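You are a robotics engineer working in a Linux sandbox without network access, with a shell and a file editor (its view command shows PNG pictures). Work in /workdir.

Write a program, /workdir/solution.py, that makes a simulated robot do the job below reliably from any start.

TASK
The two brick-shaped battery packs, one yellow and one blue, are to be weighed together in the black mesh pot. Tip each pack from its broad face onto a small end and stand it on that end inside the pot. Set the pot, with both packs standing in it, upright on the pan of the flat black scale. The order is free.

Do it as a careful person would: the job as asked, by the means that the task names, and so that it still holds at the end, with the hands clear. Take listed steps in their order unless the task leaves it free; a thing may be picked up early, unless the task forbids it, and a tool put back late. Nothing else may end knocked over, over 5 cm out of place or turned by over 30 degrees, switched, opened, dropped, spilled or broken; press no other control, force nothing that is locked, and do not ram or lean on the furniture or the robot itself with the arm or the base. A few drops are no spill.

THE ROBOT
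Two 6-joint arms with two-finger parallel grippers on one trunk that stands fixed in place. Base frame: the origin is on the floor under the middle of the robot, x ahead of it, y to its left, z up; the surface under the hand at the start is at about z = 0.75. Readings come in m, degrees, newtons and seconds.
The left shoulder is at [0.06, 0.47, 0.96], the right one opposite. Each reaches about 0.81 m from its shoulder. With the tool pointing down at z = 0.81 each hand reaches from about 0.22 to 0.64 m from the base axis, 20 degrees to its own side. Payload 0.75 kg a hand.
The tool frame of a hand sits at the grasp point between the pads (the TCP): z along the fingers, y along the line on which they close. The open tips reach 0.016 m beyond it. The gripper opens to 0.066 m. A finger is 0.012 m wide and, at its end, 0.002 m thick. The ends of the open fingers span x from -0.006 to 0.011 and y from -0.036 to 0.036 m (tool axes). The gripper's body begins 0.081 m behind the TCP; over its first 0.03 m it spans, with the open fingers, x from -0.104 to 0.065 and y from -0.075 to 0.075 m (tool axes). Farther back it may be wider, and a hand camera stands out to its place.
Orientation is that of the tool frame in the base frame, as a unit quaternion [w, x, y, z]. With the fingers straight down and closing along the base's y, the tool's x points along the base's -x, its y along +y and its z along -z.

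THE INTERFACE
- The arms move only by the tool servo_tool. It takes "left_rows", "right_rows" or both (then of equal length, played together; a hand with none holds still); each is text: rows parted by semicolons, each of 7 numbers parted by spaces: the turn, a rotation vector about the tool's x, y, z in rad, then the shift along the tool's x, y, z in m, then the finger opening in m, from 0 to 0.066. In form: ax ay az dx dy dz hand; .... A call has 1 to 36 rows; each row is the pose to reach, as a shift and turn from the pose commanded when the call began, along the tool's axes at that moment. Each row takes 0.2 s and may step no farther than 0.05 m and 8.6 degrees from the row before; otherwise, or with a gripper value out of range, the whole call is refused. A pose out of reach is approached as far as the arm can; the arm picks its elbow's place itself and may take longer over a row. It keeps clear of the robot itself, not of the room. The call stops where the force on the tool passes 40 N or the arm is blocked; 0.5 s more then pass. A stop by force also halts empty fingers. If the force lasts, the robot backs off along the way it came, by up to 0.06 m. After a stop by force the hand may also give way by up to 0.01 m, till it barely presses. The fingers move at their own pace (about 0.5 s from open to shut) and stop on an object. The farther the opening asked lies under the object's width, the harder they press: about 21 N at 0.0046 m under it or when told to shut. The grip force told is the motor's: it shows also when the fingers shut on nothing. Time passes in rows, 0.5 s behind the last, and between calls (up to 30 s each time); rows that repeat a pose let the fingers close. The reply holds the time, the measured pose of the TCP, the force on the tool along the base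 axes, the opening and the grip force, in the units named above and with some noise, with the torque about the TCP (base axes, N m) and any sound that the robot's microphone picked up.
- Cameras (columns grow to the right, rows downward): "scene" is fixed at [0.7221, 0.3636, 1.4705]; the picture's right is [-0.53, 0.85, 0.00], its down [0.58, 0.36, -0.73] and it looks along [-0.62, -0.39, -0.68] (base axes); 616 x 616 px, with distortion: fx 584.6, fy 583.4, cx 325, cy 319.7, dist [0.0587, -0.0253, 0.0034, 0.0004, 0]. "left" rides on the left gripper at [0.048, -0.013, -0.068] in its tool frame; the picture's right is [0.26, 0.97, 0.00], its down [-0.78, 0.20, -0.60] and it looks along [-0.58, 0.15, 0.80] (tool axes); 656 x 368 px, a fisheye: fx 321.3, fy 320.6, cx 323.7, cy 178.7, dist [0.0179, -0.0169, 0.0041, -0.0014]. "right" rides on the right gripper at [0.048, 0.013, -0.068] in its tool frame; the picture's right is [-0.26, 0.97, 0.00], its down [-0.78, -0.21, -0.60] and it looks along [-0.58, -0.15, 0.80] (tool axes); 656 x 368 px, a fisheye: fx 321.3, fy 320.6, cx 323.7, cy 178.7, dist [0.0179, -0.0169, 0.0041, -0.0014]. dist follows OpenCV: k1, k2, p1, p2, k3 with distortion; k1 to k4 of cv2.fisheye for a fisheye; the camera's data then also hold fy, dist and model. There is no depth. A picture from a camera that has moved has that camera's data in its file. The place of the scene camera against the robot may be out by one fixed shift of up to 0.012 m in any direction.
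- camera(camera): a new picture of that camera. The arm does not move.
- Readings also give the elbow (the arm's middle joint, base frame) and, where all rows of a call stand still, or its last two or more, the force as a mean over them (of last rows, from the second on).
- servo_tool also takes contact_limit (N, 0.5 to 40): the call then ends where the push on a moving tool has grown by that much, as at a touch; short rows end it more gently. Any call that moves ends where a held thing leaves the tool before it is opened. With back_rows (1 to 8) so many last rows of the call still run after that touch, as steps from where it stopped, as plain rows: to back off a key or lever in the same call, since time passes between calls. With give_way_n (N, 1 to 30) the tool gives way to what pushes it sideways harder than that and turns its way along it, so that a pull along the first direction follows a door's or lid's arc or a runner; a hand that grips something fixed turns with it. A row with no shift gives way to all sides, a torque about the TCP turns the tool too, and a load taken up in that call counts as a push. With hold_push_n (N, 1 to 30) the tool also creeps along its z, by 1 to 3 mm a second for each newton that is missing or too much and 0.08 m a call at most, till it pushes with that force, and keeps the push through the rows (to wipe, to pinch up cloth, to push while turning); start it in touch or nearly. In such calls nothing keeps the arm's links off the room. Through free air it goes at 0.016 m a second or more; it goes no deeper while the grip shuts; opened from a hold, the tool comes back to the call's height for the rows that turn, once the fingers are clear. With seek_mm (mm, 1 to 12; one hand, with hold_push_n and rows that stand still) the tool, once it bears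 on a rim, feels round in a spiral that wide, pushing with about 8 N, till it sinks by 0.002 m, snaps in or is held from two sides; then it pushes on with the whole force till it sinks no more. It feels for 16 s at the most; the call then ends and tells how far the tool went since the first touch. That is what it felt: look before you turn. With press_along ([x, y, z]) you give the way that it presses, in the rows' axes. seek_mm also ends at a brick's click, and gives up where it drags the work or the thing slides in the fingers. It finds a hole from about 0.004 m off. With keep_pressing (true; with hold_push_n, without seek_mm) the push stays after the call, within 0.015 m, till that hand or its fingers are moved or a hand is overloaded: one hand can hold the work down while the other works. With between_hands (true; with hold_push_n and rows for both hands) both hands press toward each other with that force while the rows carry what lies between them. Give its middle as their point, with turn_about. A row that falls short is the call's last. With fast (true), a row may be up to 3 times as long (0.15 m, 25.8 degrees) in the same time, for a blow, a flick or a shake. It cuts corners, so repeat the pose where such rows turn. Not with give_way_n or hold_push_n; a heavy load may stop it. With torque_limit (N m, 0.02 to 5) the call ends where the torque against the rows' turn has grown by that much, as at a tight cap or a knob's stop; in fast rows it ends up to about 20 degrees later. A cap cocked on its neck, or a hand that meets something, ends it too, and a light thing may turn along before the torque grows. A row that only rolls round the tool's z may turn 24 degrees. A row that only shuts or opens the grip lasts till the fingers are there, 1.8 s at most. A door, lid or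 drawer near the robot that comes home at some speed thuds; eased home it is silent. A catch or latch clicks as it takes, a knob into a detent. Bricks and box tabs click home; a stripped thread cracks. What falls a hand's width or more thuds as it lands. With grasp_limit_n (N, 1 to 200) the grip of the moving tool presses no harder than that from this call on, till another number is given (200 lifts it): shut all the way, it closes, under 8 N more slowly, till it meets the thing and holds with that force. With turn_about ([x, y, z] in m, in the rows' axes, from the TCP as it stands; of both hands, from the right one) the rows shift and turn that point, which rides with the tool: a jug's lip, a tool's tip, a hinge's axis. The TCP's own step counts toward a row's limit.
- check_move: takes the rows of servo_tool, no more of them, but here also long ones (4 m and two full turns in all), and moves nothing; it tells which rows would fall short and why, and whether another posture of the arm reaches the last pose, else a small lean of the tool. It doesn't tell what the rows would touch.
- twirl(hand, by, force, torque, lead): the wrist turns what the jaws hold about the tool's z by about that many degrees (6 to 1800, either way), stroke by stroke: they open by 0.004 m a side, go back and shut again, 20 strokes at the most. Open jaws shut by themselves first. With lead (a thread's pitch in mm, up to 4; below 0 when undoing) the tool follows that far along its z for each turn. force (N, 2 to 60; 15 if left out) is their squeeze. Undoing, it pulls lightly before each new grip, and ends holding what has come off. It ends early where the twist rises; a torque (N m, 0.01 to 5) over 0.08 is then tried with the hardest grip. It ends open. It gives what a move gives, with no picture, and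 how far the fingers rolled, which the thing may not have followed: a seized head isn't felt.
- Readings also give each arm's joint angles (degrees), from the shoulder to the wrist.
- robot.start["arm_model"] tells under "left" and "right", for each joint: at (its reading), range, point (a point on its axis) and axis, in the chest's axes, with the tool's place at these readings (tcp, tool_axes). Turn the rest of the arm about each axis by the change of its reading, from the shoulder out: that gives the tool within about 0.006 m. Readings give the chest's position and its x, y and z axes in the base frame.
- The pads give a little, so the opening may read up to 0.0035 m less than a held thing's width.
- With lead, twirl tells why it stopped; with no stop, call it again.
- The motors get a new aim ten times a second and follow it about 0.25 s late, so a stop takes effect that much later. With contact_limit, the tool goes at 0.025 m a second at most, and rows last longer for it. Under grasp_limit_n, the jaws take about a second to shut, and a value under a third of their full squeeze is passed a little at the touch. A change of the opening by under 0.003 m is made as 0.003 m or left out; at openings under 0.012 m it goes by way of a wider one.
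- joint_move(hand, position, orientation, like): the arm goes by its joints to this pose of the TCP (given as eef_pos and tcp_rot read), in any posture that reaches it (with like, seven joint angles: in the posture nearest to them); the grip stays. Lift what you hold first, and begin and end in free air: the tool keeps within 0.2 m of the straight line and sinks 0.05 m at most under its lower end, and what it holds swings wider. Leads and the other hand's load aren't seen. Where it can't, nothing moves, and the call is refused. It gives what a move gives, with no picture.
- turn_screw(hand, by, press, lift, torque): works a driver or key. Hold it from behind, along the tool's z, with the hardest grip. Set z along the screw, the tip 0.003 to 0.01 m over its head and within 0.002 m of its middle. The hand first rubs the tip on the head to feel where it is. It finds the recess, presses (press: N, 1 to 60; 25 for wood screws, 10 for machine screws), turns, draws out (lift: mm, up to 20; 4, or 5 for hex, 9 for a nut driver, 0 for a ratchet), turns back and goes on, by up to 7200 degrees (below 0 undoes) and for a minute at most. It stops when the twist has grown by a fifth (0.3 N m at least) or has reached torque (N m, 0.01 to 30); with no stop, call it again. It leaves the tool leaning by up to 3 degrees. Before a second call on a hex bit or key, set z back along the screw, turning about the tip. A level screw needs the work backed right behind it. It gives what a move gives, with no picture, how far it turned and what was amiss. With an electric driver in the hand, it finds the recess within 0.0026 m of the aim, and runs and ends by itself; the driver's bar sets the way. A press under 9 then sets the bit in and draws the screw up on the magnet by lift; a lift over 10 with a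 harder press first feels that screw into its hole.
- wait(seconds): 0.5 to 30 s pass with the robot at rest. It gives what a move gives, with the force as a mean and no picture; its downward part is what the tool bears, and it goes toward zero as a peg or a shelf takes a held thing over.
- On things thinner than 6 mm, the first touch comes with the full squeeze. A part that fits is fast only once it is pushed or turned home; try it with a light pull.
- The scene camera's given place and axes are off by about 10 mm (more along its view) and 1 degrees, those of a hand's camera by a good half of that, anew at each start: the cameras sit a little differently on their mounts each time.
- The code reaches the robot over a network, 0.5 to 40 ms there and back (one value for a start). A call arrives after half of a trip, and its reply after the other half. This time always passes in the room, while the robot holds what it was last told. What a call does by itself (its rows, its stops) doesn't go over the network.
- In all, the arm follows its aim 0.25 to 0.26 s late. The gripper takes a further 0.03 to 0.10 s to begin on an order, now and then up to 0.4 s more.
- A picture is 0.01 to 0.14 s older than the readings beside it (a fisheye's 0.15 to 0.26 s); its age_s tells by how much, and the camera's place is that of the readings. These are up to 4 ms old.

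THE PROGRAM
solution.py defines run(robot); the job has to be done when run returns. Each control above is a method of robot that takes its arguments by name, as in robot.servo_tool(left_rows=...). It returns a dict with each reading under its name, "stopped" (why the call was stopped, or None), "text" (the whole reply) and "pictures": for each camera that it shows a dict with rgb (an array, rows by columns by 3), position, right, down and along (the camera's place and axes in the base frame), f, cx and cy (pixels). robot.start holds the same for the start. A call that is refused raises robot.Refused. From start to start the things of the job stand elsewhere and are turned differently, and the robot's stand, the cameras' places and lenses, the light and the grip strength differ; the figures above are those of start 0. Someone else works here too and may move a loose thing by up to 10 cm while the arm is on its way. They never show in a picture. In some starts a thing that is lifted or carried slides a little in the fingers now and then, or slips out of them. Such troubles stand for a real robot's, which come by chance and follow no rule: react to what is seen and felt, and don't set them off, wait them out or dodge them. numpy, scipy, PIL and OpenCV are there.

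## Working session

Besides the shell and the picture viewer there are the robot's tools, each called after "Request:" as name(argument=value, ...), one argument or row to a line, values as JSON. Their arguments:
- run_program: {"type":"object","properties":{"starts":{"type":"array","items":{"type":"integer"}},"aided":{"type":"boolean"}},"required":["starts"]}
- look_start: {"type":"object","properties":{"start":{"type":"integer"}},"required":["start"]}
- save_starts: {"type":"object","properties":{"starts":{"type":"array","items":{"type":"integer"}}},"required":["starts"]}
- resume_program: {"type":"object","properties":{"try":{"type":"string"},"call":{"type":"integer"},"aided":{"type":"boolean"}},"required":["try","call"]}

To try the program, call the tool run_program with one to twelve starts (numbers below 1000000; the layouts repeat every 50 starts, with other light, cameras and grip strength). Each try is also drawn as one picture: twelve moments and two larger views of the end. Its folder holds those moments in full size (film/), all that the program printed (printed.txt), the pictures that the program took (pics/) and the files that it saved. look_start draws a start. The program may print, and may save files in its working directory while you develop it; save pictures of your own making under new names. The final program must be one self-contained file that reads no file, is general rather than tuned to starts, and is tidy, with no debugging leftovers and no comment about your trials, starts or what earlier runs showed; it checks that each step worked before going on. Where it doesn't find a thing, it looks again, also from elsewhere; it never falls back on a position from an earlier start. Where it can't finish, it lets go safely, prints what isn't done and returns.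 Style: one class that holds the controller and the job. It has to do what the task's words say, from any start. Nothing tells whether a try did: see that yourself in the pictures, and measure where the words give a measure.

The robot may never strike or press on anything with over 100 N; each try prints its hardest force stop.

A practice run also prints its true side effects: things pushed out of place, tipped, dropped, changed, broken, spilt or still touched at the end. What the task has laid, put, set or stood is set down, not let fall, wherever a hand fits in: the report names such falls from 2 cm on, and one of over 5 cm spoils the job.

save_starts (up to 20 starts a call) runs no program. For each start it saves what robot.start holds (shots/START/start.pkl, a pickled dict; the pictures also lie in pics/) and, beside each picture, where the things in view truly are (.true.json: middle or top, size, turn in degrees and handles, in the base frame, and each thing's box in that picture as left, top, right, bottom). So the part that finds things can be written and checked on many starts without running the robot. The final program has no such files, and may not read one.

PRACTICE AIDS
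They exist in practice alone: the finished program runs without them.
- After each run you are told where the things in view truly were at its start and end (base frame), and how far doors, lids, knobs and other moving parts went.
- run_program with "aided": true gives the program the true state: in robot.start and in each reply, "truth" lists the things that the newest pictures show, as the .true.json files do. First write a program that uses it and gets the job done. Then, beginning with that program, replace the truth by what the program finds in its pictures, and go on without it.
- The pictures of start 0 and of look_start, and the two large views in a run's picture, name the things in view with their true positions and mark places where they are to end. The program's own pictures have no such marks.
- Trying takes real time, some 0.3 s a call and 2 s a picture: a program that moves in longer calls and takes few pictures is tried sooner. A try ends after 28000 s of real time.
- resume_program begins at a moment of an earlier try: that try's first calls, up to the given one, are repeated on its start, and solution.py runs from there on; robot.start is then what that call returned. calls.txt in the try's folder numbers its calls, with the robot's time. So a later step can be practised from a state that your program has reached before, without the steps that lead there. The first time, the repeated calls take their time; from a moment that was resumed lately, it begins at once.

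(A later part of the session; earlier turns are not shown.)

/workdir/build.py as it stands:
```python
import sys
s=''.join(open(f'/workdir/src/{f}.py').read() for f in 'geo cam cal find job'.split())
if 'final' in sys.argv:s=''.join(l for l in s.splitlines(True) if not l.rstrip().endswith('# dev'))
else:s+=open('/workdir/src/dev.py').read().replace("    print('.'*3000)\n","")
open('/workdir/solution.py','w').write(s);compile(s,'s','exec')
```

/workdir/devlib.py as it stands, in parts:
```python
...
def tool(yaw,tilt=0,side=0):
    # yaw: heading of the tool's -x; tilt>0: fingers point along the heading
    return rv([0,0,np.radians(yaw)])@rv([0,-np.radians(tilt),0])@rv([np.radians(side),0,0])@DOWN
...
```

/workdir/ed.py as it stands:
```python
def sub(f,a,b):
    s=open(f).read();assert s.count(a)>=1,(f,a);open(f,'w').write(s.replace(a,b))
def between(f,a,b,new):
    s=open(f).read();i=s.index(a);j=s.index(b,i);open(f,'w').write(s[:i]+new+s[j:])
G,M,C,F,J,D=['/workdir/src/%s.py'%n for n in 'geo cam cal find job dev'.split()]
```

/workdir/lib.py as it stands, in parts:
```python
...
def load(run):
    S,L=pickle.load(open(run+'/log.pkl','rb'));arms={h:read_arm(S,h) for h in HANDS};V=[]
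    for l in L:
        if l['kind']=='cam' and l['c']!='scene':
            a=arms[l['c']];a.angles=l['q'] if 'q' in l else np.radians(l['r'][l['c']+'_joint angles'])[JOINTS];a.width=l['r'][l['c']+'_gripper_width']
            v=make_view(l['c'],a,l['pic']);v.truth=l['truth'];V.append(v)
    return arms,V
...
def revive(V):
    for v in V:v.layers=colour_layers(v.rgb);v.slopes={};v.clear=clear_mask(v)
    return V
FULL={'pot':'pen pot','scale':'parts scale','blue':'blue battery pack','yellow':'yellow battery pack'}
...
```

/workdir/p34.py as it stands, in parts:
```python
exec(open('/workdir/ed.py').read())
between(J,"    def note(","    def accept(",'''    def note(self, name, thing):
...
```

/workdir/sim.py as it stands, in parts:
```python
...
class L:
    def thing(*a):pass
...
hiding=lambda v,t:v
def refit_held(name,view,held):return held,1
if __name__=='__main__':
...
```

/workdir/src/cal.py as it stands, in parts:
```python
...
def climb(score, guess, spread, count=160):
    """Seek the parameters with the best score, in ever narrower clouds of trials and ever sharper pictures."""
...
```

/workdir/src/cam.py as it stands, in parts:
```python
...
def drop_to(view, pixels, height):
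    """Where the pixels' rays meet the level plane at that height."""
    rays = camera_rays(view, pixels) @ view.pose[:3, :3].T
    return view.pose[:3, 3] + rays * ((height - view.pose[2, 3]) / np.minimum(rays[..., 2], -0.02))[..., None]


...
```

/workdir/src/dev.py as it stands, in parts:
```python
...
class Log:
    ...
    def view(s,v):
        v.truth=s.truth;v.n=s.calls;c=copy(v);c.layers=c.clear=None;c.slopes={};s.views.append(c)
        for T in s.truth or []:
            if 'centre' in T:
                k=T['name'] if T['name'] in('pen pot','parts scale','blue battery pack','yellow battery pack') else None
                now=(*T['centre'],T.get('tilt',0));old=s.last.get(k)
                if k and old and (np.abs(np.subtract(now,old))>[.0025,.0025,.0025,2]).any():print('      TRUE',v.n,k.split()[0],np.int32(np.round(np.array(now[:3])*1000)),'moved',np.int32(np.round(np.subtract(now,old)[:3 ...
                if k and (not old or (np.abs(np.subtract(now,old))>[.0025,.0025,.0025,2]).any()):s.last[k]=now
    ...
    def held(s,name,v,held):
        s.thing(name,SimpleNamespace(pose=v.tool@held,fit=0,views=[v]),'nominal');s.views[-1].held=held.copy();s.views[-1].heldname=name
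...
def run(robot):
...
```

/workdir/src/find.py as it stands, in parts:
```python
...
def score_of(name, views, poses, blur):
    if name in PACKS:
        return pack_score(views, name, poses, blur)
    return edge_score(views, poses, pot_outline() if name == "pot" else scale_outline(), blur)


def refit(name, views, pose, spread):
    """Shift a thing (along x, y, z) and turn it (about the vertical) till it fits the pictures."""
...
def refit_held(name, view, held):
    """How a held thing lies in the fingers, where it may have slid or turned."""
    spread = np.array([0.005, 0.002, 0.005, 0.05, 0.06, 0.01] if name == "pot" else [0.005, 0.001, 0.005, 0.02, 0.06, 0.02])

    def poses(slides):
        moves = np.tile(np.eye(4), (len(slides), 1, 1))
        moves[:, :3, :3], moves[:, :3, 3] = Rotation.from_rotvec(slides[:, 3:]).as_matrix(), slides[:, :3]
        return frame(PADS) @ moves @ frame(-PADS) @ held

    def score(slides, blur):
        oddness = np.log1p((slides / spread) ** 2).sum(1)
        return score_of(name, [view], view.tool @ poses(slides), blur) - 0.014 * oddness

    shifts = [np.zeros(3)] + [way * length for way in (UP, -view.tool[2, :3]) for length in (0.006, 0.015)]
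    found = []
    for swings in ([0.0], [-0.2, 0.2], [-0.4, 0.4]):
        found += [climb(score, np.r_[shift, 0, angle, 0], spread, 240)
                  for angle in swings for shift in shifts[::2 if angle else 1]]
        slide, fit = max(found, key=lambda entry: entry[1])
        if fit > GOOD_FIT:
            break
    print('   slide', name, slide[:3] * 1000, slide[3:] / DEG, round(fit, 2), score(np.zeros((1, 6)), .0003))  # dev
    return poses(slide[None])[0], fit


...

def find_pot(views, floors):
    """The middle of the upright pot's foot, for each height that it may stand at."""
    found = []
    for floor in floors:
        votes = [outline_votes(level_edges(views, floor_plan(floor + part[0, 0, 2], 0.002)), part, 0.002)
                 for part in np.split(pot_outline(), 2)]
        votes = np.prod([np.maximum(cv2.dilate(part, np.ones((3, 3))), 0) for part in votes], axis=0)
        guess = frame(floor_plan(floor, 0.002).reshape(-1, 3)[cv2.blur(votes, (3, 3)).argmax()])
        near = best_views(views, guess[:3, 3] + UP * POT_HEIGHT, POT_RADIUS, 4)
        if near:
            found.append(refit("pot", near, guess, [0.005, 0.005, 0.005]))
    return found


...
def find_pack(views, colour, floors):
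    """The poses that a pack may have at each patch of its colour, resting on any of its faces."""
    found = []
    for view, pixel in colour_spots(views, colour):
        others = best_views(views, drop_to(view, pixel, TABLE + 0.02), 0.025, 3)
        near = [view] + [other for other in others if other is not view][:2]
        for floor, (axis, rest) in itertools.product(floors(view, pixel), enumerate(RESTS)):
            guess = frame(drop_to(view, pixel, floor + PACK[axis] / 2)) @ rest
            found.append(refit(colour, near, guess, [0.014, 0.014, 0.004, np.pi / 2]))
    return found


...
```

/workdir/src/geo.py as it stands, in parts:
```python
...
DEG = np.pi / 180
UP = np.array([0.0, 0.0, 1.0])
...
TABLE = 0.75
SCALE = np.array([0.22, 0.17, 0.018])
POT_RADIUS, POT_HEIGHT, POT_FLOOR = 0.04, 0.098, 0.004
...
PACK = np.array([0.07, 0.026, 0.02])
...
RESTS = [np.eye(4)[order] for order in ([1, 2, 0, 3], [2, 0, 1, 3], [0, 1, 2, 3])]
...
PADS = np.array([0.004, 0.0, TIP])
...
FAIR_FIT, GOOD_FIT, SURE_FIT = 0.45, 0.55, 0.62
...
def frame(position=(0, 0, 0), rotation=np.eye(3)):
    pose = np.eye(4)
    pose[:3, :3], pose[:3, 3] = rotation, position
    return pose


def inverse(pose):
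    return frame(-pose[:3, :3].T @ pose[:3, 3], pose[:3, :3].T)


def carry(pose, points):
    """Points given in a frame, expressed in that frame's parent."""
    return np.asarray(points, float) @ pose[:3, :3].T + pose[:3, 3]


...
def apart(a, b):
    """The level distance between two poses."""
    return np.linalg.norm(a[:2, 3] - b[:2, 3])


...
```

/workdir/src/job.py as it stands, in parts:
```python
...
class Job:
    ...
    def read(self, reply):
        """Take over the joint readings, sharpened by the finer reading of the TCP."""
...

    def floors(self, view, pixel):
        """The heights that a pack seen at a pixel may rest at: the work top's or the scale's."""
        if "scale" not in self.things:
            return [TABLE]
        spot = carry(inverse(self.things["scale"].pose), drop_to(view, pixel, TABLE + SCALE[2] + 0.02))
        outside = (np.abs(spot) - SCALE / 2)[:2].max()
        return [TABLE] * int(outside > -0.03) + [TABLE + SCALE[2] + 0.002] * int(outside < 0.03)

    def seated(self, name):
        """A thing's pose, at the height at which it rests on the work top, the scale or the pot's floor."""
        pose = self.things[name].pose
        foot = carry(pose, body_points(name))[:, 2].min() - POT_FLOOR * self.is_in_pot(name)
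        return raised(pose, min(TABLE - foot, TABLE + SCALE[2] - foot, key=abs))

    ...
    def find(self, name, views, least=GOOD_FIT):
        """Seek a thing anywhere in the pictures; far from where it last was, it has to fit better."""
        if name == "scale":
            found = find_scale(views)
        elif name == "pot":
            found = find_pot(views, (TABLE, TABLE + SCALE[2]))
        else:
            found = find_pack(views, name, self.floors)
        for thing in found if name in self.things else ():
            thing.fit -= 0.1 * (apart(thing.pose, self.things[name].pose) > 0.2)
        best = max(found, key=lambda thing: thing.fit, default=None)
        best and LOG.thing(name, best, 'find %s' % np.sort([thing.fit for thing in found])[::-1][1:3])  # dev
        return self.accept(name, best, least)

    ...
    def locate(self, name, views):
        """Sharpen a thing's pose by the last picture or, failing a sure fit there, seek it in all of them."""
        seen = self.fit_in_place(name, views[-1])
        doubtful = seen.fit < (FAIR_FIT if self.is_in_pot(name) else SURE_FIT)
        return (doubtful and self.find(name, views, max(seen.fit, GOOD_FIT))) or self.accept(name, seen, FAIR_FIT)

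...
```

```bash
cd /workdir && sed -n 371,720p src/job.py; cat src/dev.py; cat summ.py
```

```text
        """Look at a thing from near by; if it isn't where it was, seek it from other sides and then everywhere."""
        views = []
        for distance, slant in ((0.2, 8 if name == "pot" or self.is_in_pot(name) else 30), (0.28, 20), (0.28, 35), (0.3, 10)):
            views.append(self.look_from(*self.viewpoint(HANDS, self.middle(name), distance, slant, views)))
            if self.locate(name, views):
                break
        else:
            if not self.find(name, self.tour()):
                raise Setback("the " + name + " is not to be seen")
        for other in sorted(self.unsure, key=THINGS.index):
            self.accept(other, self.fit_in_place(other, views[-1]), FAIR_FIT if self.is_in_pot(other) else GOOD_FIT)

    # ------------------------------------------------------------ planning

    def pan(self):
        return self.things["scale"].pose @ frame((0.018, 0, 0))

    def middle(self, name):
        return self.things[name].pose[:3, 3] + UP * (0.07 if name == "pot" else 0)

    def is_in_pot(self, name):
        known = name in PACKS and name in self.things and "pot" in self.things
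        return known and apart(self.things[name].pose, self.things["pot"].pose) < POT_RADIUS

    def nearest_hand(self, pose):
        return min(HANDS, key=lambda hand: np.linalg.norm(pose[:2, 3] - self.arms[hand].points[0, :2]))

    def cost(self, hand, pose, heights, opening, rise):
        """How awkward it is to come down to a pose from that far above it."""
        arm = self.arms[hand]
        low, high = reach(arm, pose), reach(arm, raised(pose, rise))
        if low is None or high is None or np.abs(low - high).max() > 50 * DEG:
            return np.inf
        body, fingers = clearance(arm, low, heights, finger_points(opening))
        if body < 0 or np.linalg.norm(carry(pose, GRIPPER)[:, :2] - arm.points[0, :2], axis=1).min() < 0.14:
            return np.inf
        return strain(low) + strain(high) + 6 * (fingers < 0) + max(0.03 - body, 0) * 30

    def grasp_cost(self, hand, grasp, heights):
        cost = grasp.cost + self.cost(hand, grasp.pose, heights, grasp.opening, 0.05)
        if np.isfinite(cost):
            cost += 0.3 * min(strain(reach(self.arms[hand], grasp.sighting)), 4)
            cost += 2 * sum(mismatch(grasp.pose, pose) < 0.1 for pose in self.failed)
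            gaps = [apart(grasp.pose, self.things[pack].pose) for pack in filter(self.is_in_pot, PACKS)]
            cost += 3 * (min(gaps, default=1) < 0.036)
        return cost

    def free_spots(self, name, hands, room):
        """Free places on the work top, handy for those hands and not far from the thing, with their costs."""
        heights = self.heights(name, 0)
        heights[:, :int(self.front / CELL)] = np.inf
        spots = floor_plan(TABLE, 0.01).reshape(-1, 3).astype(float)
        space = (cv2.distanceTransform(np.uint8(heights < TABLE + 0.005), cv2.DIST_L2, 5) * CELL)[cells(spots)]
        costs = np.where(space > room, (np.maximum(room + 0.025 - space, 0) / 0.02) ** 2, np.inf)
        costs += 3 * np.linalg.norm(spots[:, :2] - self.things[name].pose[:2, 3], axis=1)
        ranks = costs.copy()
        for hand in hands:
            span = np.linalg.norm(spots[:, :2] - self.arms[hand].points[0, :2], axis=1)
            ranks += (np.maximum(span - 0.48, 0) / 0.07) ** 2 + (np.maximum(0.34 - span, 0) / 0.04) ** 2
        chosen = []
        while len(chosen) < 10 and ranks.min() < 20:
            chosen.append((spots[ranks.argmin()], costs[ranks.argmin()]))
            ranks[np.linalg.norm(spots - chosen[-1][0], axis=1) < 0.028] = np.inf
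        return chosen

    def plan(self, name, goals_for, tipping=False):
        """The hand, grasp and goal that take a thing on with the least awkwardness; None if there are none."""
        pose, heights, best = self.things[name].pose, self.heights(name), None
        for hand in HANDS:
            options = sorted(((self.grasp_cost(hand, grasp, heights), grasp) for grasp in grasps(name, pose, tipping)),
                             key=lambda option: option[0])[:30]
            goals = goals_for(name, hand, tipping) if np.isfinite(options[0][0]) else []
            for (first, grasp), goal in itertools.product(options, goals):
                bound = np.inf if best is None else best.cost
                if first + goal.cost >= bound:
                    continue
                held, pitch = inverse(grasp.pose) @ pose, grasp.pitch + tipping * np.pi / 2
                end = setting_pose(name, held, goal.foot, goal.heading, pitch)
                cost = first + goal.cost + self.cost(hand, end, goal.heights, grasp.opening, goal.rise)
                if cost < bound:
                    cost += 0.15 * np.abs(reach(self.arms[hand], end) - reach(self.arms[hand], grasp.pose)).sum()
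                if cost < bound:
                    cost += goal.sequel(end @ held)
                if cost < bound:
                    best = SimpleNamespace(cost=cost, grasp_cost=first, name=name, hand=hand, grasp=grasp, goal=goal, held=held,
                                           pitch=pitch, tipping=tipping)
        print('   plan', name, best and (best.hand, round(float(best.cost), 2), best.goal.foot, round(best.goal.heading / DEG), round(best.pitch / DEG)))  # dev
        return best

    def goals_on_table(self, name, hand, tipping):
        """Free places to set a thing down at, rated by how well it can be taken on from there."""
        heights = self.heights(name)
        lying = name in PACKS and not tipping and upright_axis(self.things[name].pose) != 0
        taker = hand if lying else self.nearest_hand(self.pan())

        def sequel(pose):
            if name == "pot":
                return (np.linalg.norm(pose[:2, 3] - self.arms[taker].points[0, :2]) / 0.55) ** 8
            return min(self.grasp_cost(taker, grasp, heights) for grasp in grasps(name, pose, lying))

        return [SimpleNamespace(foot=spot, heading=heading, cost=cost, rise=0.05, heights=heights, sequel=sequel, in_pot=False)
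                for spot, cost in self.free_spots(name, {hand, taker}, 0.055 if lying or name == "pot" else 0.035)
                for heading in np.arange(0, 360, 20 if name in PACKS else 40) * DEG]

    def goals_on_pan(self, *_):
        heights = self.heights("pot")
        return [SimpleNamespace(foot=self.pan()[:3, 3], heading=heading, cost=0, rise=0.04, heights=heights,
                                sequel=lambda pose: 0, in_pot=False) for heading in np.arange(0, 360, 20) * DEG]

    def goals_in_pot(self, name, *_):
        """Places beside the pot's middle, opposite the other pack if that is in, with the fingers leaning inward."""
        pot, heights = self.things["pot"].pose, self.heights("pot")
        others = [self.things[other].pose for other in PACKS if other != name and self.is_in_pot(other)]
        outward = heading_of(pot[:3, 3] - self.arms[self.nearest_hand(pot)].points[0])
        headings = [heading_of(other[:3, 3] - pot[:3, 3]) for other in others] or outward + np.radians([-90, 90])
        return [SimpleNamespace(foot=pot[:3, 3] - level(heading) * 0.0175 + UP * POT_FLOOR, heading=heading, cost=0,
                                rise=0.112, heights=np.minimum(heights, pot[2, 3]), sequel=lambda pose: 0, in_pot=True)
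                for heading in headings]

    def left_to_do(self):
        """The things that aren't where they are to end."""
        if len(self.things) < len(THINGS):
            return ["pot", *PACKS]
        return (["pot"] * int(apart(self.things["pot"].pose, self.pan()) > 0.025)
                + [name for name in PACKS if not self.is_in_pot(name) or upright_axis(self.things[name].pose) != 0])

    def next_plan(self):
        """Take the next thing straight on where that is easy, else to a place from which it will be."""
        name = self.left_to_do()[0]
        in_the_way = [pack for pack in PACKS if not self.is_in_pot(pack) and apart(self.things[pack].pose, self.pan()) < 0.09]
        if name == "pot" and in_the_way:
            name, plan = in_the_way[0], None
        elif name == "pot":
            plan = self.plan(name, self.goals_on_pan)
        elif upright_axis(self.things[name].pose) == 0:
            plan = self.plan(name, self.goals_in_pot)
        else:
            plan = self.plan(name, self.goals_on_table, tipping=True)
        effort = np.inf if plan is None else plan.grasp_cost if plan.tipping else plan.cost
        if effort > 4:
            shift = self.plan(name, self.goals_on_table)
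            if shift is not None and shift.cost + 3 < effort:
                plan = shift
        if plan is None:
            raise Setback("there is no way to take the " + name + " on")
        return plan

    # ------------------------------------------------------------ handling

    def sight(self, plan, pose):
        """Look at the thing from a pose near the planned grasp, and fit the grasp to where it is."""
        name = plan.name
        self.unsure.add(name)
        self.locate(name, [self.look_from(plan.hand, pose)])
        if self.unsure:
            raise Setback("the " + min(self.unsure) + " isn't where it was")
        options = grasps(name, self.things[name].pose, plan.tipping)
        grasp = min(options, key=lambda grasp: mismatch(grasp.pose, plan.grasp.pose))
        if mismatch(grasp.pose, plan.grasp.pose) > 0.4:
            raise Setback("the " + name + " has been moved")
        return grasp

    def pick(self, plan):
        """Look at the thing from near by and again from just over the grasp, take it and check the grip."""
        name, hand, arm = plan.name, plan.hand, self.arms[plan.hand]
        sighting = plan.grasp.sighting
        if strain(reach(arm, sighting)) > 4:
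            sighting = self.viewpoint([hand], self.middle(name), 0.18, 30)[1]
        self.failed.append(plan.grasp.pose)
        grasp = self.sight(plan, sighting)
        arm.opening = grasp.opening
        grasp = self.sight(plan, raised(grasp.pose, 0.04))
        pose = self.things[name].pose
        self.unsure.add(name)
        self.failed[-1] = grasp.pose
        self.home_in(hand, grasp.pose, 0.0015)
        self.grip(hand, 0.0)
        print('   gripped', arm.width)  # dev
        plan.grasp, plan.origin, plan.held = grasp, pose, inverse(self.where(hand)) @ pose
        if name in PACKS:
            plan.held[1, 3] = 0.0
        arm.load = plan
        if not self.holds(hand):
            raise Setback("the fingers missed the " + name)

    def holds(self, hand):
        arm = self.arms[hand]
        return arm.load is not None and arm.width > 0.001 and abs(arm.width - arm.load.grasp.width) < 0.0045

    def beside_pot(self, plan, pose):
        """A pose near the one over the pot, from which the camera sees the pot past the held pack and the fingers."""
        arm, above = self.arms[plan.hand], frame(level(plan.goal.heading) * 0.02) @ raised(pose, plan.goal.rise)
        options = [(above @ frame((0, shift * np.sign(arm.seat[1, 3]), 0)), cost)
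                   for shift, cost in ((0.075, 0), (0.05, 2), (-0.085, 3))]
        return min(options, key=lambda option: strain(reach(arm, option[0])) + option[1])[0]

    def put(self, plan):
        """Carry the held thing over its goal, see how it hangs in the fingers and set it down."""
        name, hand, goal = plan.name, plan.hand, plan.goal
        pose = setting_pose(name, plan.held, goal.foot, goal.heading, plan.pitch)
        self.travel(hand, self.beside_pot(plan, pose) if goal.in_pot else raised(pose, 0.024), rest=True)
        if not self.holds(hand):
            raise Setback("the " + name + " slipped")
        view = self.look(hand)
        LOG.held(name, view, plan.held)  # dev
        held, fit = refit_held(name, view, plan.held)
        LOG.thing(name, SimpleNamespace(pose=view.tool @ held, fit=fit, views=[view]), 'held')  # dev
        if fit > FAIR_FIT:
            plan.held = held
        elif name in PACKS:
            raise Setback("the " + name + " hangs badly in the fingers")
        pose = self.lower_into_pot(plan, view) if goal.in_pot else setting_pose(name, plan.held, goal.foot, goal.heading, plan.pitch)
        self.set_down(hand, pose, goal.in_pot)

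    def lower_into_pot(self, plan, view):
        """Aim anew by a picture of the pot, look again from over its rim, and bring the held pack part way down."""
        name, hand = plan.name, plan.hand
        before = self.things["pot"].pose
        self.unsure.add("pot")
        if not self.locate("pot", [hiding(view, {name: view.tool @ plan.held})]) or apart(self.things["pot"].pose, before) > 0.015:
            raise Setback("the pot isn't where it was")
        goal = min(self.goals_in_pot(name), key=lambda other: abs(wrap(other.heading - plan.goal.heading)))
        pose = setting_pose(name, plan.held, goal.foot, goal.heading, plan.pitch)
        self.travel(hand, raised(pose, goal.rise))
        self.home_in(hand, raised(pose, 0.102), 0.0015)
        view = self.look(hand)
        LOG.held(name, view, plan.held); LOG.views[-1].over = 1  # dev
        self.check_pot(hiding(view, {name: view.tool @ plan.held}))
        if "pot" in self.unsure:
            raise Setback("the pot isn't where it was")
        self.unsure |= {"pot", *filter(self.is_in_pot, PACKS)}
        for height in (0.076, 0.045):
            self.home_in(hand, raised(pose, height), 0.0015)
        return pose

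    def set_down(self, hand, pose, in_pot=False):
        """Lower the held thing till it bears the hand up, let go of it and draw the fingers back."""
        arm, plan = self.arms[hand], self.arms[hand].load
        self.home_in(hand, raised(pose, 0.008), 0.002)
        for depth in (0.002, 0.005, 0.008):
            self.line(hand, raised(pose, -depth), 0.003)
            print('   set', depth, pose_error(pose, self.where(hand))[:3] * 1000, arm.width)  # dev
            if self.where(hand)[2, 3] > pose[2, 3] - depth + 0.0025:
                break
        if not self.holds(hand):
            raise Setback("the " + plan.name + " slipped")
        self.note(plan.name, SimpleNamespace(pose=pose @ plan.held))
        arm.load = None
        self.grip(hand, plan.grasp.width + 0.006 if in_pot else plan.grasp.opening)
        self.withdraw(hand)

    def withdraw(self, hand):
        """Draw the fingers back along themselves as far as the arm allows, and open them only when they are clear."""
        for distance in (0.015, 0.045):
            pose = self.where(hand) @ frame((0, 0, -distance))
            if straight(self.arms[hand], self.posture(hand), pose) is not None:
                self.line(hand, pose, 0.008)
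        self.arms[hand].opening = OPEN

    def recover(self):
        """After a setback: put back what is still held, or free the fingers."""
        hand = self.hand
        if hand is None:
            return
        arm = self.arms[hand]
        if self.holds(hand):
            plan = arm.load
            foot = np.r_[plan.origin[:2, 3], carry(plan.origin, body_points(plan.name))[:, 2].min()]
            pose = setting_pose(plan.name, plan.held, foot, plan.grasp.heading, plan.grasp.pitch)
            self.travel(hand, raised(pose, 0.02))
            self.set_down(hand, pose)
        elif arm.opening < OPEN:
            if arm.load:
                self.things[arm.load.name].pose[:2, 3] = (self.where(hand) @ arm.load.held)[:2, 3]
                arm.load = None
                self.grip(hand, arm.width + 0.006)
            self.withdraw(hand)

    # ------------------------------------------------------------ the job

    def advance(self):
        """Do the next step; tell whether the job is done."""
        if len(self.things) < len(THINGS):
            self.survey()
            return False
        while self.unsure:
            self.inspect(min(self.unsure, key=("pot", *PACKS, "scale").index))
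        if not self.left_to_do():
            return True
        plan = self.next_plan()
        self.pick(plan)
        self.put(plan)
        self.failed.pop()
        rest = self.left_to_do()
        if not rest or (plan.name == "pot" and "pot" not in rest):
            self.unsure.add("scale")
        return False

    def retire(self):
        """Set down what is still held and draw the hand back to its own side."""
        for _ in range(3):
            try:
                self.recover()
                return self.use(None)
            except Setback as setback:
                print("Setback:", setback)

    def run(self):
        setbacks, done = 0, False
        for _ in range(40):
            try:
                self.recover()
                done = self.advance()
            except Setback as setback:
                setbacks += 1
                print("Setback:", setback)
            if done or setbacks > 12:
                break
        self.retire()
        open_points = ["the " + name + " is not in its place" for name in self.left_to_do()]
        print("Done." if done else "Not done: " + ("; ".join(open_points) or "the result could not be checked") + ".")


def mismatch(a, b):
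    """How far two poses are apart, in radians, with 15 mm counting as 0.3."""
    return np.linalg.norm(pose_error(a, b) * [20, 20, 20, 1, 1, 1])


def hiding(view, poses):
    """A picture in which the things with the given poses count as out of sight."""
    view = copy(view)
    mask = np.ones(view.clear.shape, np.uint8)
    for name, pose in poses.items():
        points = carry(pose, body_points(name))
        if (carry(inverse(view.pose), points)[:, 2] > 0).any():
            cv2.fillConvexPoly(mask, cv2.convexHull(np.int32(project(view, points))), 0)
    view.clear = view.clear * cv2.erode(mask, np.ones((11, 11), np.uint8))
    return view


def run(robot):
    Job(robot).run()


import pickle, time, traceback
np.set_printoptions(precision=2, suppress=True, linewidth=200)
class Log:
    def __init__(s): s.views=[];s.things=[];s.truth=None;s.t=0;s.pic=0;s.calls=0;s.moves=[];s.last={}
    def view(s,v):
        v.truth=s.truth;v.n=s.calls;c=copy(v);c.layers=c.clear=None;c.slopes={};s.views.append(c)
        for T in s.truth or []:
            if 'centre' in T:
                k=T['name'] if T['name'] in('pen pot','parts scale','blue battery pack','yellow battery pack') else None
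                now=(*T['centre'],T.get('tilt',0));old=s.last.get(k)
                if k and old and (np.abs(np.subtract(now,old))>[.0025,.0025,.0025,2]).any():print('      TRUE',v.n,k.split()[0],np.int32(np.round(np.array(now[:3])*1000)),'moved',np.int32(np.round(np.subtract(now,old)[:3]*1000)),'tilt',now[3])
                if k and (not old or (np.abs(np.subtract(now,old))>[.0025,.0025,.0025,2]).any()):s.last[k]=now
    def thing(s,name,t,tag='found'):
        full={'pot':'pen pot','scale':'parts scale'}.get(name,name+' battery pack');err=''
        for T in [T for v in sorted(t.views,key=lambda v:-v.n) for T in v.truth or []]:
            if T['name']==full and 'centre' in T:
                c=carry(t.pose,{'pot':(0,0,.049),'scale':(0,0,-.009)}.get(name,(0,0,0)));err='err %s tilt %s'%(np.round((c-T['centre'])*1000,1),T.get('tilt'));break
        print('  #%d t%.0f'%(s.calls,s.t),tag,name,np.int32(t.pose[:3,3]*1000),'up',upright_axis(t.pose),'fit %.2f'%t.fit,err)
        s.things.append((tag,name,t.pose.copy(),t.fit,[v.n for v in t.views]))
    def held(s,name,v,held):
        s.thing(name,SimpleNamespace(pose=v.tool@held,fit=0,views=[v]),'nominal');s.views[-1].held=held.copy();s.views[-1].heldname=name
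LOG=Log()
class Spy:
    def __init__(s,r): s.r=r;s.start=r.start;s.Refused=r.Refused
    def __getattr__(s,k):
        def f(**kw):
            r=getattr(s.r,k)(**kw);LOG.calls+=1;LOG.t=r.get('time_s',LOG.t)
            if k=='camera':LOG.truth=r.get('truth')
            else:LOG.moves.append((LOG.calls,{a:b for a,b in r.items() if a not in('pictures','text','truth')},{h:a.aim.copy() for h,a in LOG.job.arms.items()}))
            return r
        return f
def pad():print(" "*3200+".")
def run(robot):
    job=LOG.job=Job(Spy(robot))
    try: job.run()
    except Exception: traceback.print_exc(file=__import__('sys').stdout)
    for v in LOG.views: place_view(v,job.arms[v.hand])
    print('peak MB',__import__('resource').getrusage(0).ru_maxrss//1024)
    for a in job.arms.values(): a.load=None
    pickle.dump((job.arms,LOG.views,LOG.things,LOG.moves,job.clutter),open('job.pkl','wb'));pad()
import sys,re,glob,numpy as np
for d in sorted([d for a in sys.argv[1:] for d in glob.glob(f'runs/{a}*')],key=lambda d:(d[:8],int(d.split('start')[1]))):
    L=open(d+'/printed.txt').read().splitlines();fits={};o=[];plans=[]
    for l in L:
        m=re.match(r'\s+#(\d+) t\d+ (\w+) (?:\[.*?\] )?(\w+) \[.*fit (\S+)',l)
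        if m:
            if m[2] in('confirm','held','near'):fits.setdefault(m[2][0]+m[3][0].replace('y','k').replace('b','k'),[]).append(float(m[4]))
            n=m[1]
        if l.startswith('Setback') or 'Traceback' in l or 'Error' in l:o.append('#%s %s'%(n,l[9:75]))
        m=re.match(r"\s+plan (\w+) \('(\w)\w+', (\S+),",l)
        if m:plans.append(m[1][0]+m[2]+'%.0f'%float(m[3]))
    end=[l for l in L if l.startswith(('Done','Not done','peak'))]
    print(d[5:],*end,'|',*plans,'|',*['%s %.2f'%(k,min(v)) for k,v in fits.items()])
    for x in o:print('      ',x)
```

```bash
cd /workdir && cat e13.py lib.py && python e13.py 020 021 2>&1 | tail -60
```

```text
os_=__import__('os');os_.environ['PARTS']='geo cam cal find job'
exec(open('lib.py').read())
import io,contextlib
R={};ims=[]
for run in sorted(d for a in sys.argv[1:] for d in glob.glob(f'runs/{a}*')):
    arms,V,T,M,C=pickle.load(open(f'{run}/job.pkl','rb'));V={v.n:v for v in V}
    for i,(tag,name,pose,fit,ns) in enumerate(T):
        if tag=='nominal':
            v=revive([V[ns[0]]])[0];tt=[t for t in v.truth if t['name']==FULL[name] and 'centre' in t]
            if not tt:continue
            with contextlib.redirect_stdout(io.StringIO()):h,hf=refit_held(name,v,v.held)
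            tt=tt[0];hp=v.tool@h;c=(0,0,.049*(name=='pot'))
            kind='pot' if name=='pot' else 'top' if abs(v.tool[2,2])>.8 else 'tip'
            tl=lambda p:np.degrees(np.arccos(np.clip(p[2,2],-1,1)));d=inverse(v.held)@h
            if np.linalg.norm(d[:3,3])>.006:print(run[5:],v.n,kind,(carry(pose,c)-tt['centre'])*1000,(carry(hp,c)-tt['centre'])*1000,'gauge',(T[0][2][:3,3]-true_pose(V[T[0][4][0]],'scale')[:3,3])*1000,'%.2f'%hf)
            R.setdefault(kind,[]).append([abs(tl(pose)-tt['tilt']),abs(tl(hp)-tt['tilt']),(carry(pose,c)-tt['centre'])[2]*1000,(carry(hp,c)-tt['centre'])[2]*1000,np.linalg.norm(turn_vector(d[:3,:3]))/DEG,np.linalg.norm(d[:3,3])*1000,hf])
for k,r in R.items():r=np.array(r);print(k,len(r),'mean',np.abs(r).mean(0),' max ',np.abs(r).max(0),'minfit %.2f'%r[:,-1].min())
import pickle,sys,time,glob,os
for f in os.environ.get('PARTS','geo cam cal find').split(): exec(open(f'/workdir/src/{f}.py').read())
np.set_printoptions(precision=2,suppress=True,linewidth=200)
def load(run):
    S,L=pickle.load(open(run+'/log.pkl','rb'));arms={h:read_arm(S,h) for h in HANDS};V=[]
    for l in L:
        if l['kind']=='cam' and l['c']!='scene':
            a=arms[l['c']];a.angles=l['q'] if 'q' in l else np.radians(l['r'][l['c']+'_joint angles'])[JOINTS];a.width=l['r'][l['c']+'_gripper_width']
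            v=make_view(l['c'],a,l['pic']);v.truth=l['truth'];V.append(v)
    return arms,V
def truth(V,name):
    for v in V:
        for t in v.truth or []:
            if t['name']==name and 'centre' in t:return t

def draw(v,pose,outline,col=(255,0,0),zoom=2,size=200):
    u=project(v,carry(pose,outline)).reshape(-1,2);c=(u.min(0)+u.max(0))/2;zoom=min(6,size*.8/np.ptp(u,axis=0).max());M=np.array([[zoom,0,size/2-c[0]*zoom],[0,zoom,size/2-c[1]*zoom]])
    im=cv2.warpAffine(np.uint8((v.rgb/255)**.7*255),M,(size,size),flags=cv2.INTER_CUBIC)
    for p in u:cv2.circle(im,np.int32(np.round(M@[*p,1])).tolist(),1,col,-1)
    return im
def grid(ims,cols,out='m.png'):
    ims=ims+[ims[0]*0]*(-len(ims)%cols);cv2.imwrite(out,np.vstack([np.hstack(ims[k:k+cols]) for k in range(0,len(ims),cols)])[...,::-1])

def revive(V):
    for v in V:v.layers=colour_layers(v.rgb);v.slopes={};v.clear=clear_mask(v)
    return V
FULL={'pot':'pen pot','scale':'parts scale','blue':'blue battery pack','yellow':'yellow battery pack'}
def true_pose(v,name):
    for t in v.truth or []:
        if t['name']==FULL[name] and 'centre' in t:
            c=np.array(t['centre'])
            if name=='pot':return frame(c-UP*.049)
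            if name=='scale':return frame(c+UP*.009,turn(UP*(t['yaw']+90)*DEG))
            if t['tilt']<10:return frame(c,turn(UP*t['yaw']*DEG))
            return frame(c)@RESTS[0]
def upgrade(arms):
    for a in arms.values():
        if not hasattr(a,'shift'):a.shift=np.zeros(3);a.scaled=np.r_[a.scaled,0,0,0]
    return arms
def drawpack(v,pose,size=186):
    o,own,_=pack_outline();eye=carry(inverse(pose),v.pose[:3,3]);N=np.array([[0,1,0],[0,0,1],[0,-1,0],[0,0,-1],[1,0,0],[-1,0,0]])
    return draw(v,pose,o[(N@eye-np.abs(N)@PACK/2>0)[own]][:,1:2],size=size)
020_start0 92 pot [-2.06  4.65 -2.37] [ 2.95  2.32 -1.35] gauge [ 2.31  0.46 -1.51] 0.65
020_start23 96 pot [-5.22 -0.42 -2.62] [-1.75 -1.93 -1.29] gauge [-4.65 -3.36 -0.2 ] 0.54
020_start23 127 tip [1.79 0.49 2.07] [-4.06 -4.85 -0.76] gauge [-4.65 -3.36 -0.2 ] 0.73
020_start26 92 pot [-6.16  7.36 -0.71] [-2.86  2.73  0.32] gauge [-3.68  1.52 -1.68] 0.70
020_start26 195 top [-2.62  2.87  5.34] [-2.78  3.66 -0.81] gauge [-3.68  1.52 -1.68] 0.82
021_start51 126 tip [-2.21 -1.85  8.03] [-2.76 -1.91 -0.2 ] gauge [-3.35 -1.43  0.73] 0.71
021_start51 183 pot [-5.86  1.82 17.74] [-4.37 -1.25  0.23] gauge [-3.35 -1.43  0.73] 0.49
pot 17 mean [1.41 0.95 2.09 0.67 2.19 4.78 0.57]  max  [ 5.59  2.81 17.74  2.    5.97 19.    0.7 ] minfit 0.49
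tip 16 mean [1.31 2.25 1.43 0.91 2.69 3.07 0.67]  max  [ 8.08  8.23  8.03  2.39 10.79  8.41  0.76] minfit 0.55
top 35 mean [0.95 1.42 1.19 1.24 1.4  1.91 0.67]  max  [3.11 4.15 5.34 4.18 7.71 6.2  0.82] minfit 0.57
```

```bash
cd /workdir && ls runs | tr '\n' ' ' | tail -c 1200; echo; nproc; cat > e14.py <<'E'
os_=__import__('os');os_.environ['PARTS']='geo cam cal find job'
exec(open('lib.py').read())
import io,contextlib
from multiprocessing import Pool
def fit(name,view,held,spread,swingsets):
    spread=np.array(spread)
    def poses(slides):
        moves = np.tile(np.eye(4), (len(slides), 1, 1))
        moves[:, :3, :3], moves[:, :3, 3] = Rotation.from_rotvec(slides[:, 3:]).as_matrix(), slides[:, :3]
        return frame(PADS) @ moves @ frame(-PADS) @ held
    def score(slides, blur):
        return score_of(name, [view], view.tool @ poses(slides), blur) - 0.014 * np.log1p((slides / spread) ** 2).sum(1)
    shifts = [np.zeros(3)] + [way * length for way in (UP, -view.tool[2, :3]) for length in (0.006, 0.015)]
    found = []
    for swings in swingsets:
        found += [climb(score, np.r_[shift, 0, angle, 0], spread, 240) for angle in swings for shift in shifts[::2 if angle else 1]]
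        slide, f = max(found, key=lambda entry: entry[1])
        if f > GOOD_FIT: break
    return poses(slide[None])[0], f, slide
def one(run):
    cv2.setNumThreads(1);out=[]
    try:arms,V,T,M,C=pickle.load(open(f'{run}/job.pkl','rb'))
    except Exception:return out
    V={v.n:v for v in V}
    for i,(tag,name,pose,_,ns) in enumerate(T):
        if tag=='nominal' and name!='pot' and not hasattr(V[ns[0]],'over'):
            v=revive([V[ns[0]]])[0];tt=[t for t in v.truth if t['name']==FULL[name] and 'centre' in t]
            if not tt:continue
            tt=tt[0];kind='tip' if abs(v.held[1,1])>.7 else 'top'
            if kind=='tip' and abs(v.tool[2,2])>.8:kind='lay'
            tl=lambda p:np.degrees(np.arccos(np.clip(p[2,2],-1,1)))
            row=[run[5:],v.n,kind,(pose[:3,3]-tt['centre'])*1000,tl(pose)-tt['tilt']]
            for sp,sw in(([.005,.001,.005,.02,.06,.02],([0.],[-.2,.2],[-.4,.4])),([.005,.001,.005,.01,.015,.01],([0.],))):
                h,f,s=fit(name,v,v.held,sp,sw);hp=v.tool@h
                row.append((f,s,(hp[:3,3]-tt['centre'])*1000,tl(hp)-tt['tilt']))
            out.append(row)
    return out
runs=sorted(d for a in sys.argv[1:] for d in glob.glob(f'runs/{a}*'))
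with Pool(4) as p:R=sum(p.map(one,runs),[])
pickle.dump(R,open('e14.pkl','wb'))
for kind in('tip','top'):
    print(kind)
    for r in R:
        if r[2]==kind and (abs(r[5][1][4])>3*DEG or abs(r[4])>3):
            print(r[0],r[1],'nom',np.round(r[3]),'%.1f'%r[4],*['| %.2f %s sw %.1f err %s %.1f'%(f,np.round(s[[0,2]]*1000),s[4]/DEG,np.round(e),t) for f,s,e,t in r[5:]])
E
time python e14.py 017 018 019 020 021
```

```text
013_start0 014_start0 014_start14 014_start5 015_start0 015_start1 015_start2 015_start3 016_start2 016_start3 016_start4 016_start5 017_start1 017_start10 017_start11 017_start12 017_start6 017_start7 017_start8 017_start9 018_start13 018_start14 018_start15 018_start16 018_start17 018_start18 018_start19 018_start20 019_start14 019_start16 019_start21 019_start22 019_start23 019_start24 019_start25 019_start26 020_start0 020_start23 020_start26 020_start27 020_start28 020_start29 021_start51 021_start55 
2
tip
017_start1 112 nom [-3. -0.  0.] -1.9 | 0.67 [0. 1.] sw -4.6 err [-4. -2. -0.] 2.7 | 0.65 [1. 1.] sw -0.0 err [-4. -1. -1.] -1.8
017_start10 164 nom [-0.  2.  5.] -2.0 | 0.56 [6. 1.] sw -3.3 err [-1.  1. -0.] 1.3 | 0.55 [6. 2.] sw -0.2 err [-1.  1. -1.] -1.8
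017_start12 126 nom [ 1.  1. -0.] -4.0 | 0.62 [-2.  5.] sw -2.1 err [ 0. -4. -1.] -1.9 | 0.62 [-2.  6.] sw -0.3 err [ 0. -5. -1.] -3.7
017_start6 230 nom [-1.  2.  2.] -3.8 | 0.56 [ 2. -1.] sw -5.0 err [-0.  1. -0.] 1.2 | 0.55 [2. 0.] sw -0.3 err [-0.  1. -1.] -3.6
018_start15 116 nom [ 1.  0. -2.] -4.3 | 0.62 [ 1. -2.] sw -2.5 err [ 2.  2. -2.] -1.9 | 0.61 [ 1. -2.] sw -0.2 err [ 2.  2. -2.] -4.1
018_start15 155 nom [ 2.  9. 14.] -9.7 | 0.56 [ 9. 12.] sw -13.6 err [ 5. -0. -1.] 3.9 | 0.47 [12. 14.] sw -0.2 err [ 5.  3. -4.] -9.5
018_start17 153 nom [-3. -3. -2.] 0.6 | 0.53 [-0. -4.] sw -9.8 err [-3. -4.  0.] 10.4 | 0.52 [-0. -1.] sw -0.0 err [-3. -4. -1.] 0.7
019_start14 194 nom [5. 5. 2.] -5.4 | 0.64 [1. 1.] sw -2.3 err [ 4.  6. -0.] -3.0 | 0.60 [1. 2.] sw -0.1 err [ 4.  6. -0.] -5.2
019_start23 130 nom [ 1. -1.  2.] -7.8 | 0.60 [1. 2.] sw -5.7 err [-1. -3. -1.] -2.1 | 0.58 [2. 4.] sw -0.3 err [-2. -3. -2.] -7.5
019_start26 182 nom [-10.  19.  15.] -31.9 | 0.38 [12. 12.] sw -1.4 err [-9. 15. -2.] -30.6 | 0.37 [12. 10.] sw 0.0 err [-10.  17.  -0.] -32.0
020_start23 127 nom [2. 0. 2.] -4.6 | 0.73 [-0.  8.] sw -1.2 err [-4. -5. -1.] -3.4 | 0.72 [-0.  8.] sw -0.3 err [-4. -5. -1.] -4.3
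020_start26 130 nom [-3.  3.  2.] -8.1 | 0.72 [-1.  5.] sw -6.4 err [-6. -2. -1.] -1.7 | 0.67 [-1.  8.] sw 0.0 err [-7. -4. -1.] -8.1
020_start27 158 nom [-1. -2.  0.] -2.6 | 0.55 [-1.  1.] sw -10.8 err [-2.  0.  1.] 8.2 | 0.52 [ 3. -0.] sw -0.2 err [-1. -3. -2.] -2.3
021_start51 204 nom [-4. -1. -1.] 0.2 | 0.55 [ 1. -1.] sw -3.7 err [-3. -3. -2.] 3.9 | 0.52 [ 2. -1.] sw -0.4 err [-3. -3. -2.] 0.6
021_start55 118 nom [-2.  2.  0.] -0.3 | 0.67 [-0.  1.] sw -3.6 err [-2.  0.  0.] 3.3 | 0.63 [-0.  1.] sw -0.8 err [-2.  0. -0.] 0.5
top
018_start13 194 nom [-1.  1.  0.] 1.2 | 0.61 [ 1. -2.] sw -5.1 err [-2.  1.  3.] 1.4 | 0.57 [ 1. -0.] sw -0.3 err [-1. -0.  1.] 1.2
019_start21 190 nom [-1. -1.  5.] -0.0 | 0.57 [-1.  3.] sw -5.6 err [-3.  1.  2.] -2.9 | 0.52 [-1.  4.] sw -0.3 err [-1. -2.  1.] -0.2
021_start51 234 nom [-3.  0. -1.] -0.8 | 0.63 [ 1. -1.] sw -7.5 err [-3.  3.  1.] -2.7 | 0.61 [ 2. -2.] sw -0.4 err [-2. -1.  2.] -1.0
real	2m16.644s
user	4m17.671s
sys	0m8.607s
```

```bash
cd /workdir && cp -r src src_bak_ctx3 && python - <<'E'
exec(open('/workdir/ed.py').read())
# in-hand fit
sub(F if 'def refit_held' in open(F).read() else C,
'''    """How a held thing lies in the fingers, where it may have slid or turned."""
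    spread = np.array([0.005, 0.002, 0.005, 0.05, 0.06, 0.01] if name == "pot" else [0.005, 0.001, 0.005, 0.02, 0.06, 0.02])
''','''    """How a held thing lies in the fingers, where it may have slid or, unless it hangs straight down, swung."""
    hangs = abs(held[2, 0]) > 0.8
    spread = np.array([0.005, 0.002, 0.005, 0.05, 0.06, 0.01] if name == "pot" else
                      [0.005, 0.001, 0.005, 0.015, 0.02 if hangs else 0.06, 0.015])
''')
# floors
between(J,'    def floors(self, view, pixel):','    def seated(self, name):','''    def floors(self, spot):
        """The heights that a thing over a spot may rest at: the work top's, the scale's or, near its edge, both."""
        if "scale" not in self.things:
            return [TABLE]
        outside = (np.abs(carry(inverse(self.things["scale"].pose), spot)) - SCALE / 2)[:2].max()
        return [TABLE] * int(outside > -0.03) + [TABLE + SCALE[2]] * int(outside < 0.03)

''')
sub(F,'''        for floor, (axis, rest) in itertools.product(floors(view, pixel), enumerate(RESTS)):
            guess = frame(drop_to(view, pixel, floor + PACK[axis] / 2)) @ rest
''','''        for floor, (axis, rest) in itertools.product(floors(drop_to(view, pixel, TABLE + 0.04)), enumerate(RESTS)):
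            guess = frame(drop_to(view, pixel, floor + (floor > TABLE) * POT_FLOOR / 2 + PACK[axis] / 2)) @ rest
''')
sub(F,'''def find_pot(views, floors):
    """The middle of the upright pot's foot, for each height that it may stand at."""
    found = []
    for floor in floors:
''','''def find_pot(views, floors):
    """The middle of the upright pot's foot, on the work top and on the scale."""
    found = []
    for floor in (TABLE, TABLE + SCALE[2]):
''')
sub(F,'''        if near:
            found.append(refit("pot"''','''        if near and floor in floors(guess[:3, 3]):
            found.append(refit("pot"''')
sub(J,'found = find_pot(views, (TABLE, TABLE + SCALE[2]))','found = find_pot(views, self.floors)')
sub(J,'''        for thing in found if name in self.things else ():
            thing.fit -= 0.1 * (apart(thing.pose, self.things[name].pose) > 0.2)
''','''        for thing in found if name in self.things else ():
            thing.fit -= 0.1 * (apart(thing.pose, self.things[name].pose) > 0.2)
            if name == "pot":
                thing.pose[:3, :3] = self.things[name].pose[:3, :3]
''')
sub(J,'self.find(name, views, max(seen.fit, GOOD_FIT))','self.find(name, views, max(seen.fit + 0.03, GOOD_FIT))')
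E
grep -n "def refit_held" src/*.py; python build.py; cat sim.py | head -60
```

```text
src/find.py:88:def refit_held(name, view, held):
"""kinematic dry run of the planner on true layouts"""
import os,sys,json,io,contextlib
os.environ['PARTS']='geo cam cal find job'
exec(open('lib.py').read())
class L:
    def thing(*a):pass
    def view(*a):pass
    def held(*a):pass
    views=[SimpleNamespace()]
LOG=L()
def layout(k):
    T={}
    for f in glob.glob(f'shots/{k}/pics/*.true.json'):
        d=json.load(open(f))
        for t in (d if isinstance(d,list) else d.get('things')):
            if 'centre' in t:T[t['name'],tuple(t['centre'])]=t
    return list(T.values())
class Dry(Job):
    def __init__(s,k,move=None):
        start=pickle.load(open(f'shots/{k}/start.pkl','rb'))
        Job.__init__(s,SimpleNamespace(start=start));s.rows=0;s.plans=[];s.true={}
        for t in layout(k):
            c=np.array(t['centre']);n=t['name'];R=turn(UP*t.get('yaw',0)*DEG)
            if n=='pen pot':s.true['pot']=frame(c-UP*.049)
            elif n=='parts scale':s.true['scale']=frame(c+UP*.009,turn(UP*(t['yaw']+90)*DEG))
            elif n.endswith('battery pack') and n.split()[0] in PACKS:s.true[n.split()[0]]=frame(c,R)
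            elif 'size' in t and len(t['size'])==3 and c[0]>.2:
                s.clutter[patch_under(carry(frame(c,R),np.array(list(itertools.product((-.5,.5),(-.5,.5),(0,))))*t['size']),0)]=1
        s.clutter[:,int(.66/CELL):]=1;s.clutter[:int(.18/CELL)]=1;s.clutter[int(1.42/CELL):]=1
        s.front=s.true['scale'][0,3]-.125 if 'scale' in s.true else .22
        if move:move(s)
    def survey(s):
        s.things={n:SimpleNamespace(pose=p,fit=1,views=[]) for n,p in s.true.items()}
        for h,a in s.arms.items():a.angles=reach(a,survey_pose(h,*OUTER[-1]));a.aim=a.angles.copy()
    def follow(s,paths,rest=False,**k):
        for h,p in paths.items():
            a=s.arms[h];a.angles=np.array(p[-1]);a.aim=a.angles.copy();s.rows+=len(p)
    def grip(s,h,o):
        a=s.arms[h];a.opening=o;a.width=o if o>0 else s.cur.grasp.width
    def look(s,h):return SimpleNamespace(tool=s.where(h),hand=h,pose=s.where(h)@s.arms[h].mount)
    def look_from(s,h,p):s.use(h);s.travel(h,p);return s.look(h)
    def fit_in_place(s,n,v):return SimpleNamespace(pose=s.things[n].pose,fit=1)
    def pick(s,p):
        s.cur=p;s.plans.append('%s:%s%s %.1f'%(p.name,p.hand[0],'T' if p.tipping else 'I' if p.goal.in_pot else '',p.cost)+('(%d,%d)'%tuple(p.goal.foot[:2]*1000) if not p.goal.in_pot else ''));Job.pick(s,p)
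hiding=lambda v,t:v
def refit_held(name,view,held):return held,1
if __name__=='__main__':
  for k in (map(int,sys.argv[1:]) if len(sys.argv)>1 else range(30)):
    t=time.time();j=Dry(k);o=io.StringIO()
    if len(j.true)<4:print(k,'missing',set(['pot','scale','blue','yellow'])-set(j.true));continue
    with contextlib.redirect_stdout(o):j.run()
    print(k,'OK ' if all(j.is_in_pot(n) for n in PACKS) else 'BAD',' | '.join(j.plans),j.rows,'%.0fs'%(time.time()-t),[l for l in o.getvalue().splitlines() if 'Setback' in l or 'leeway' in l or 'not done' in l.lower()],flush=True)
```

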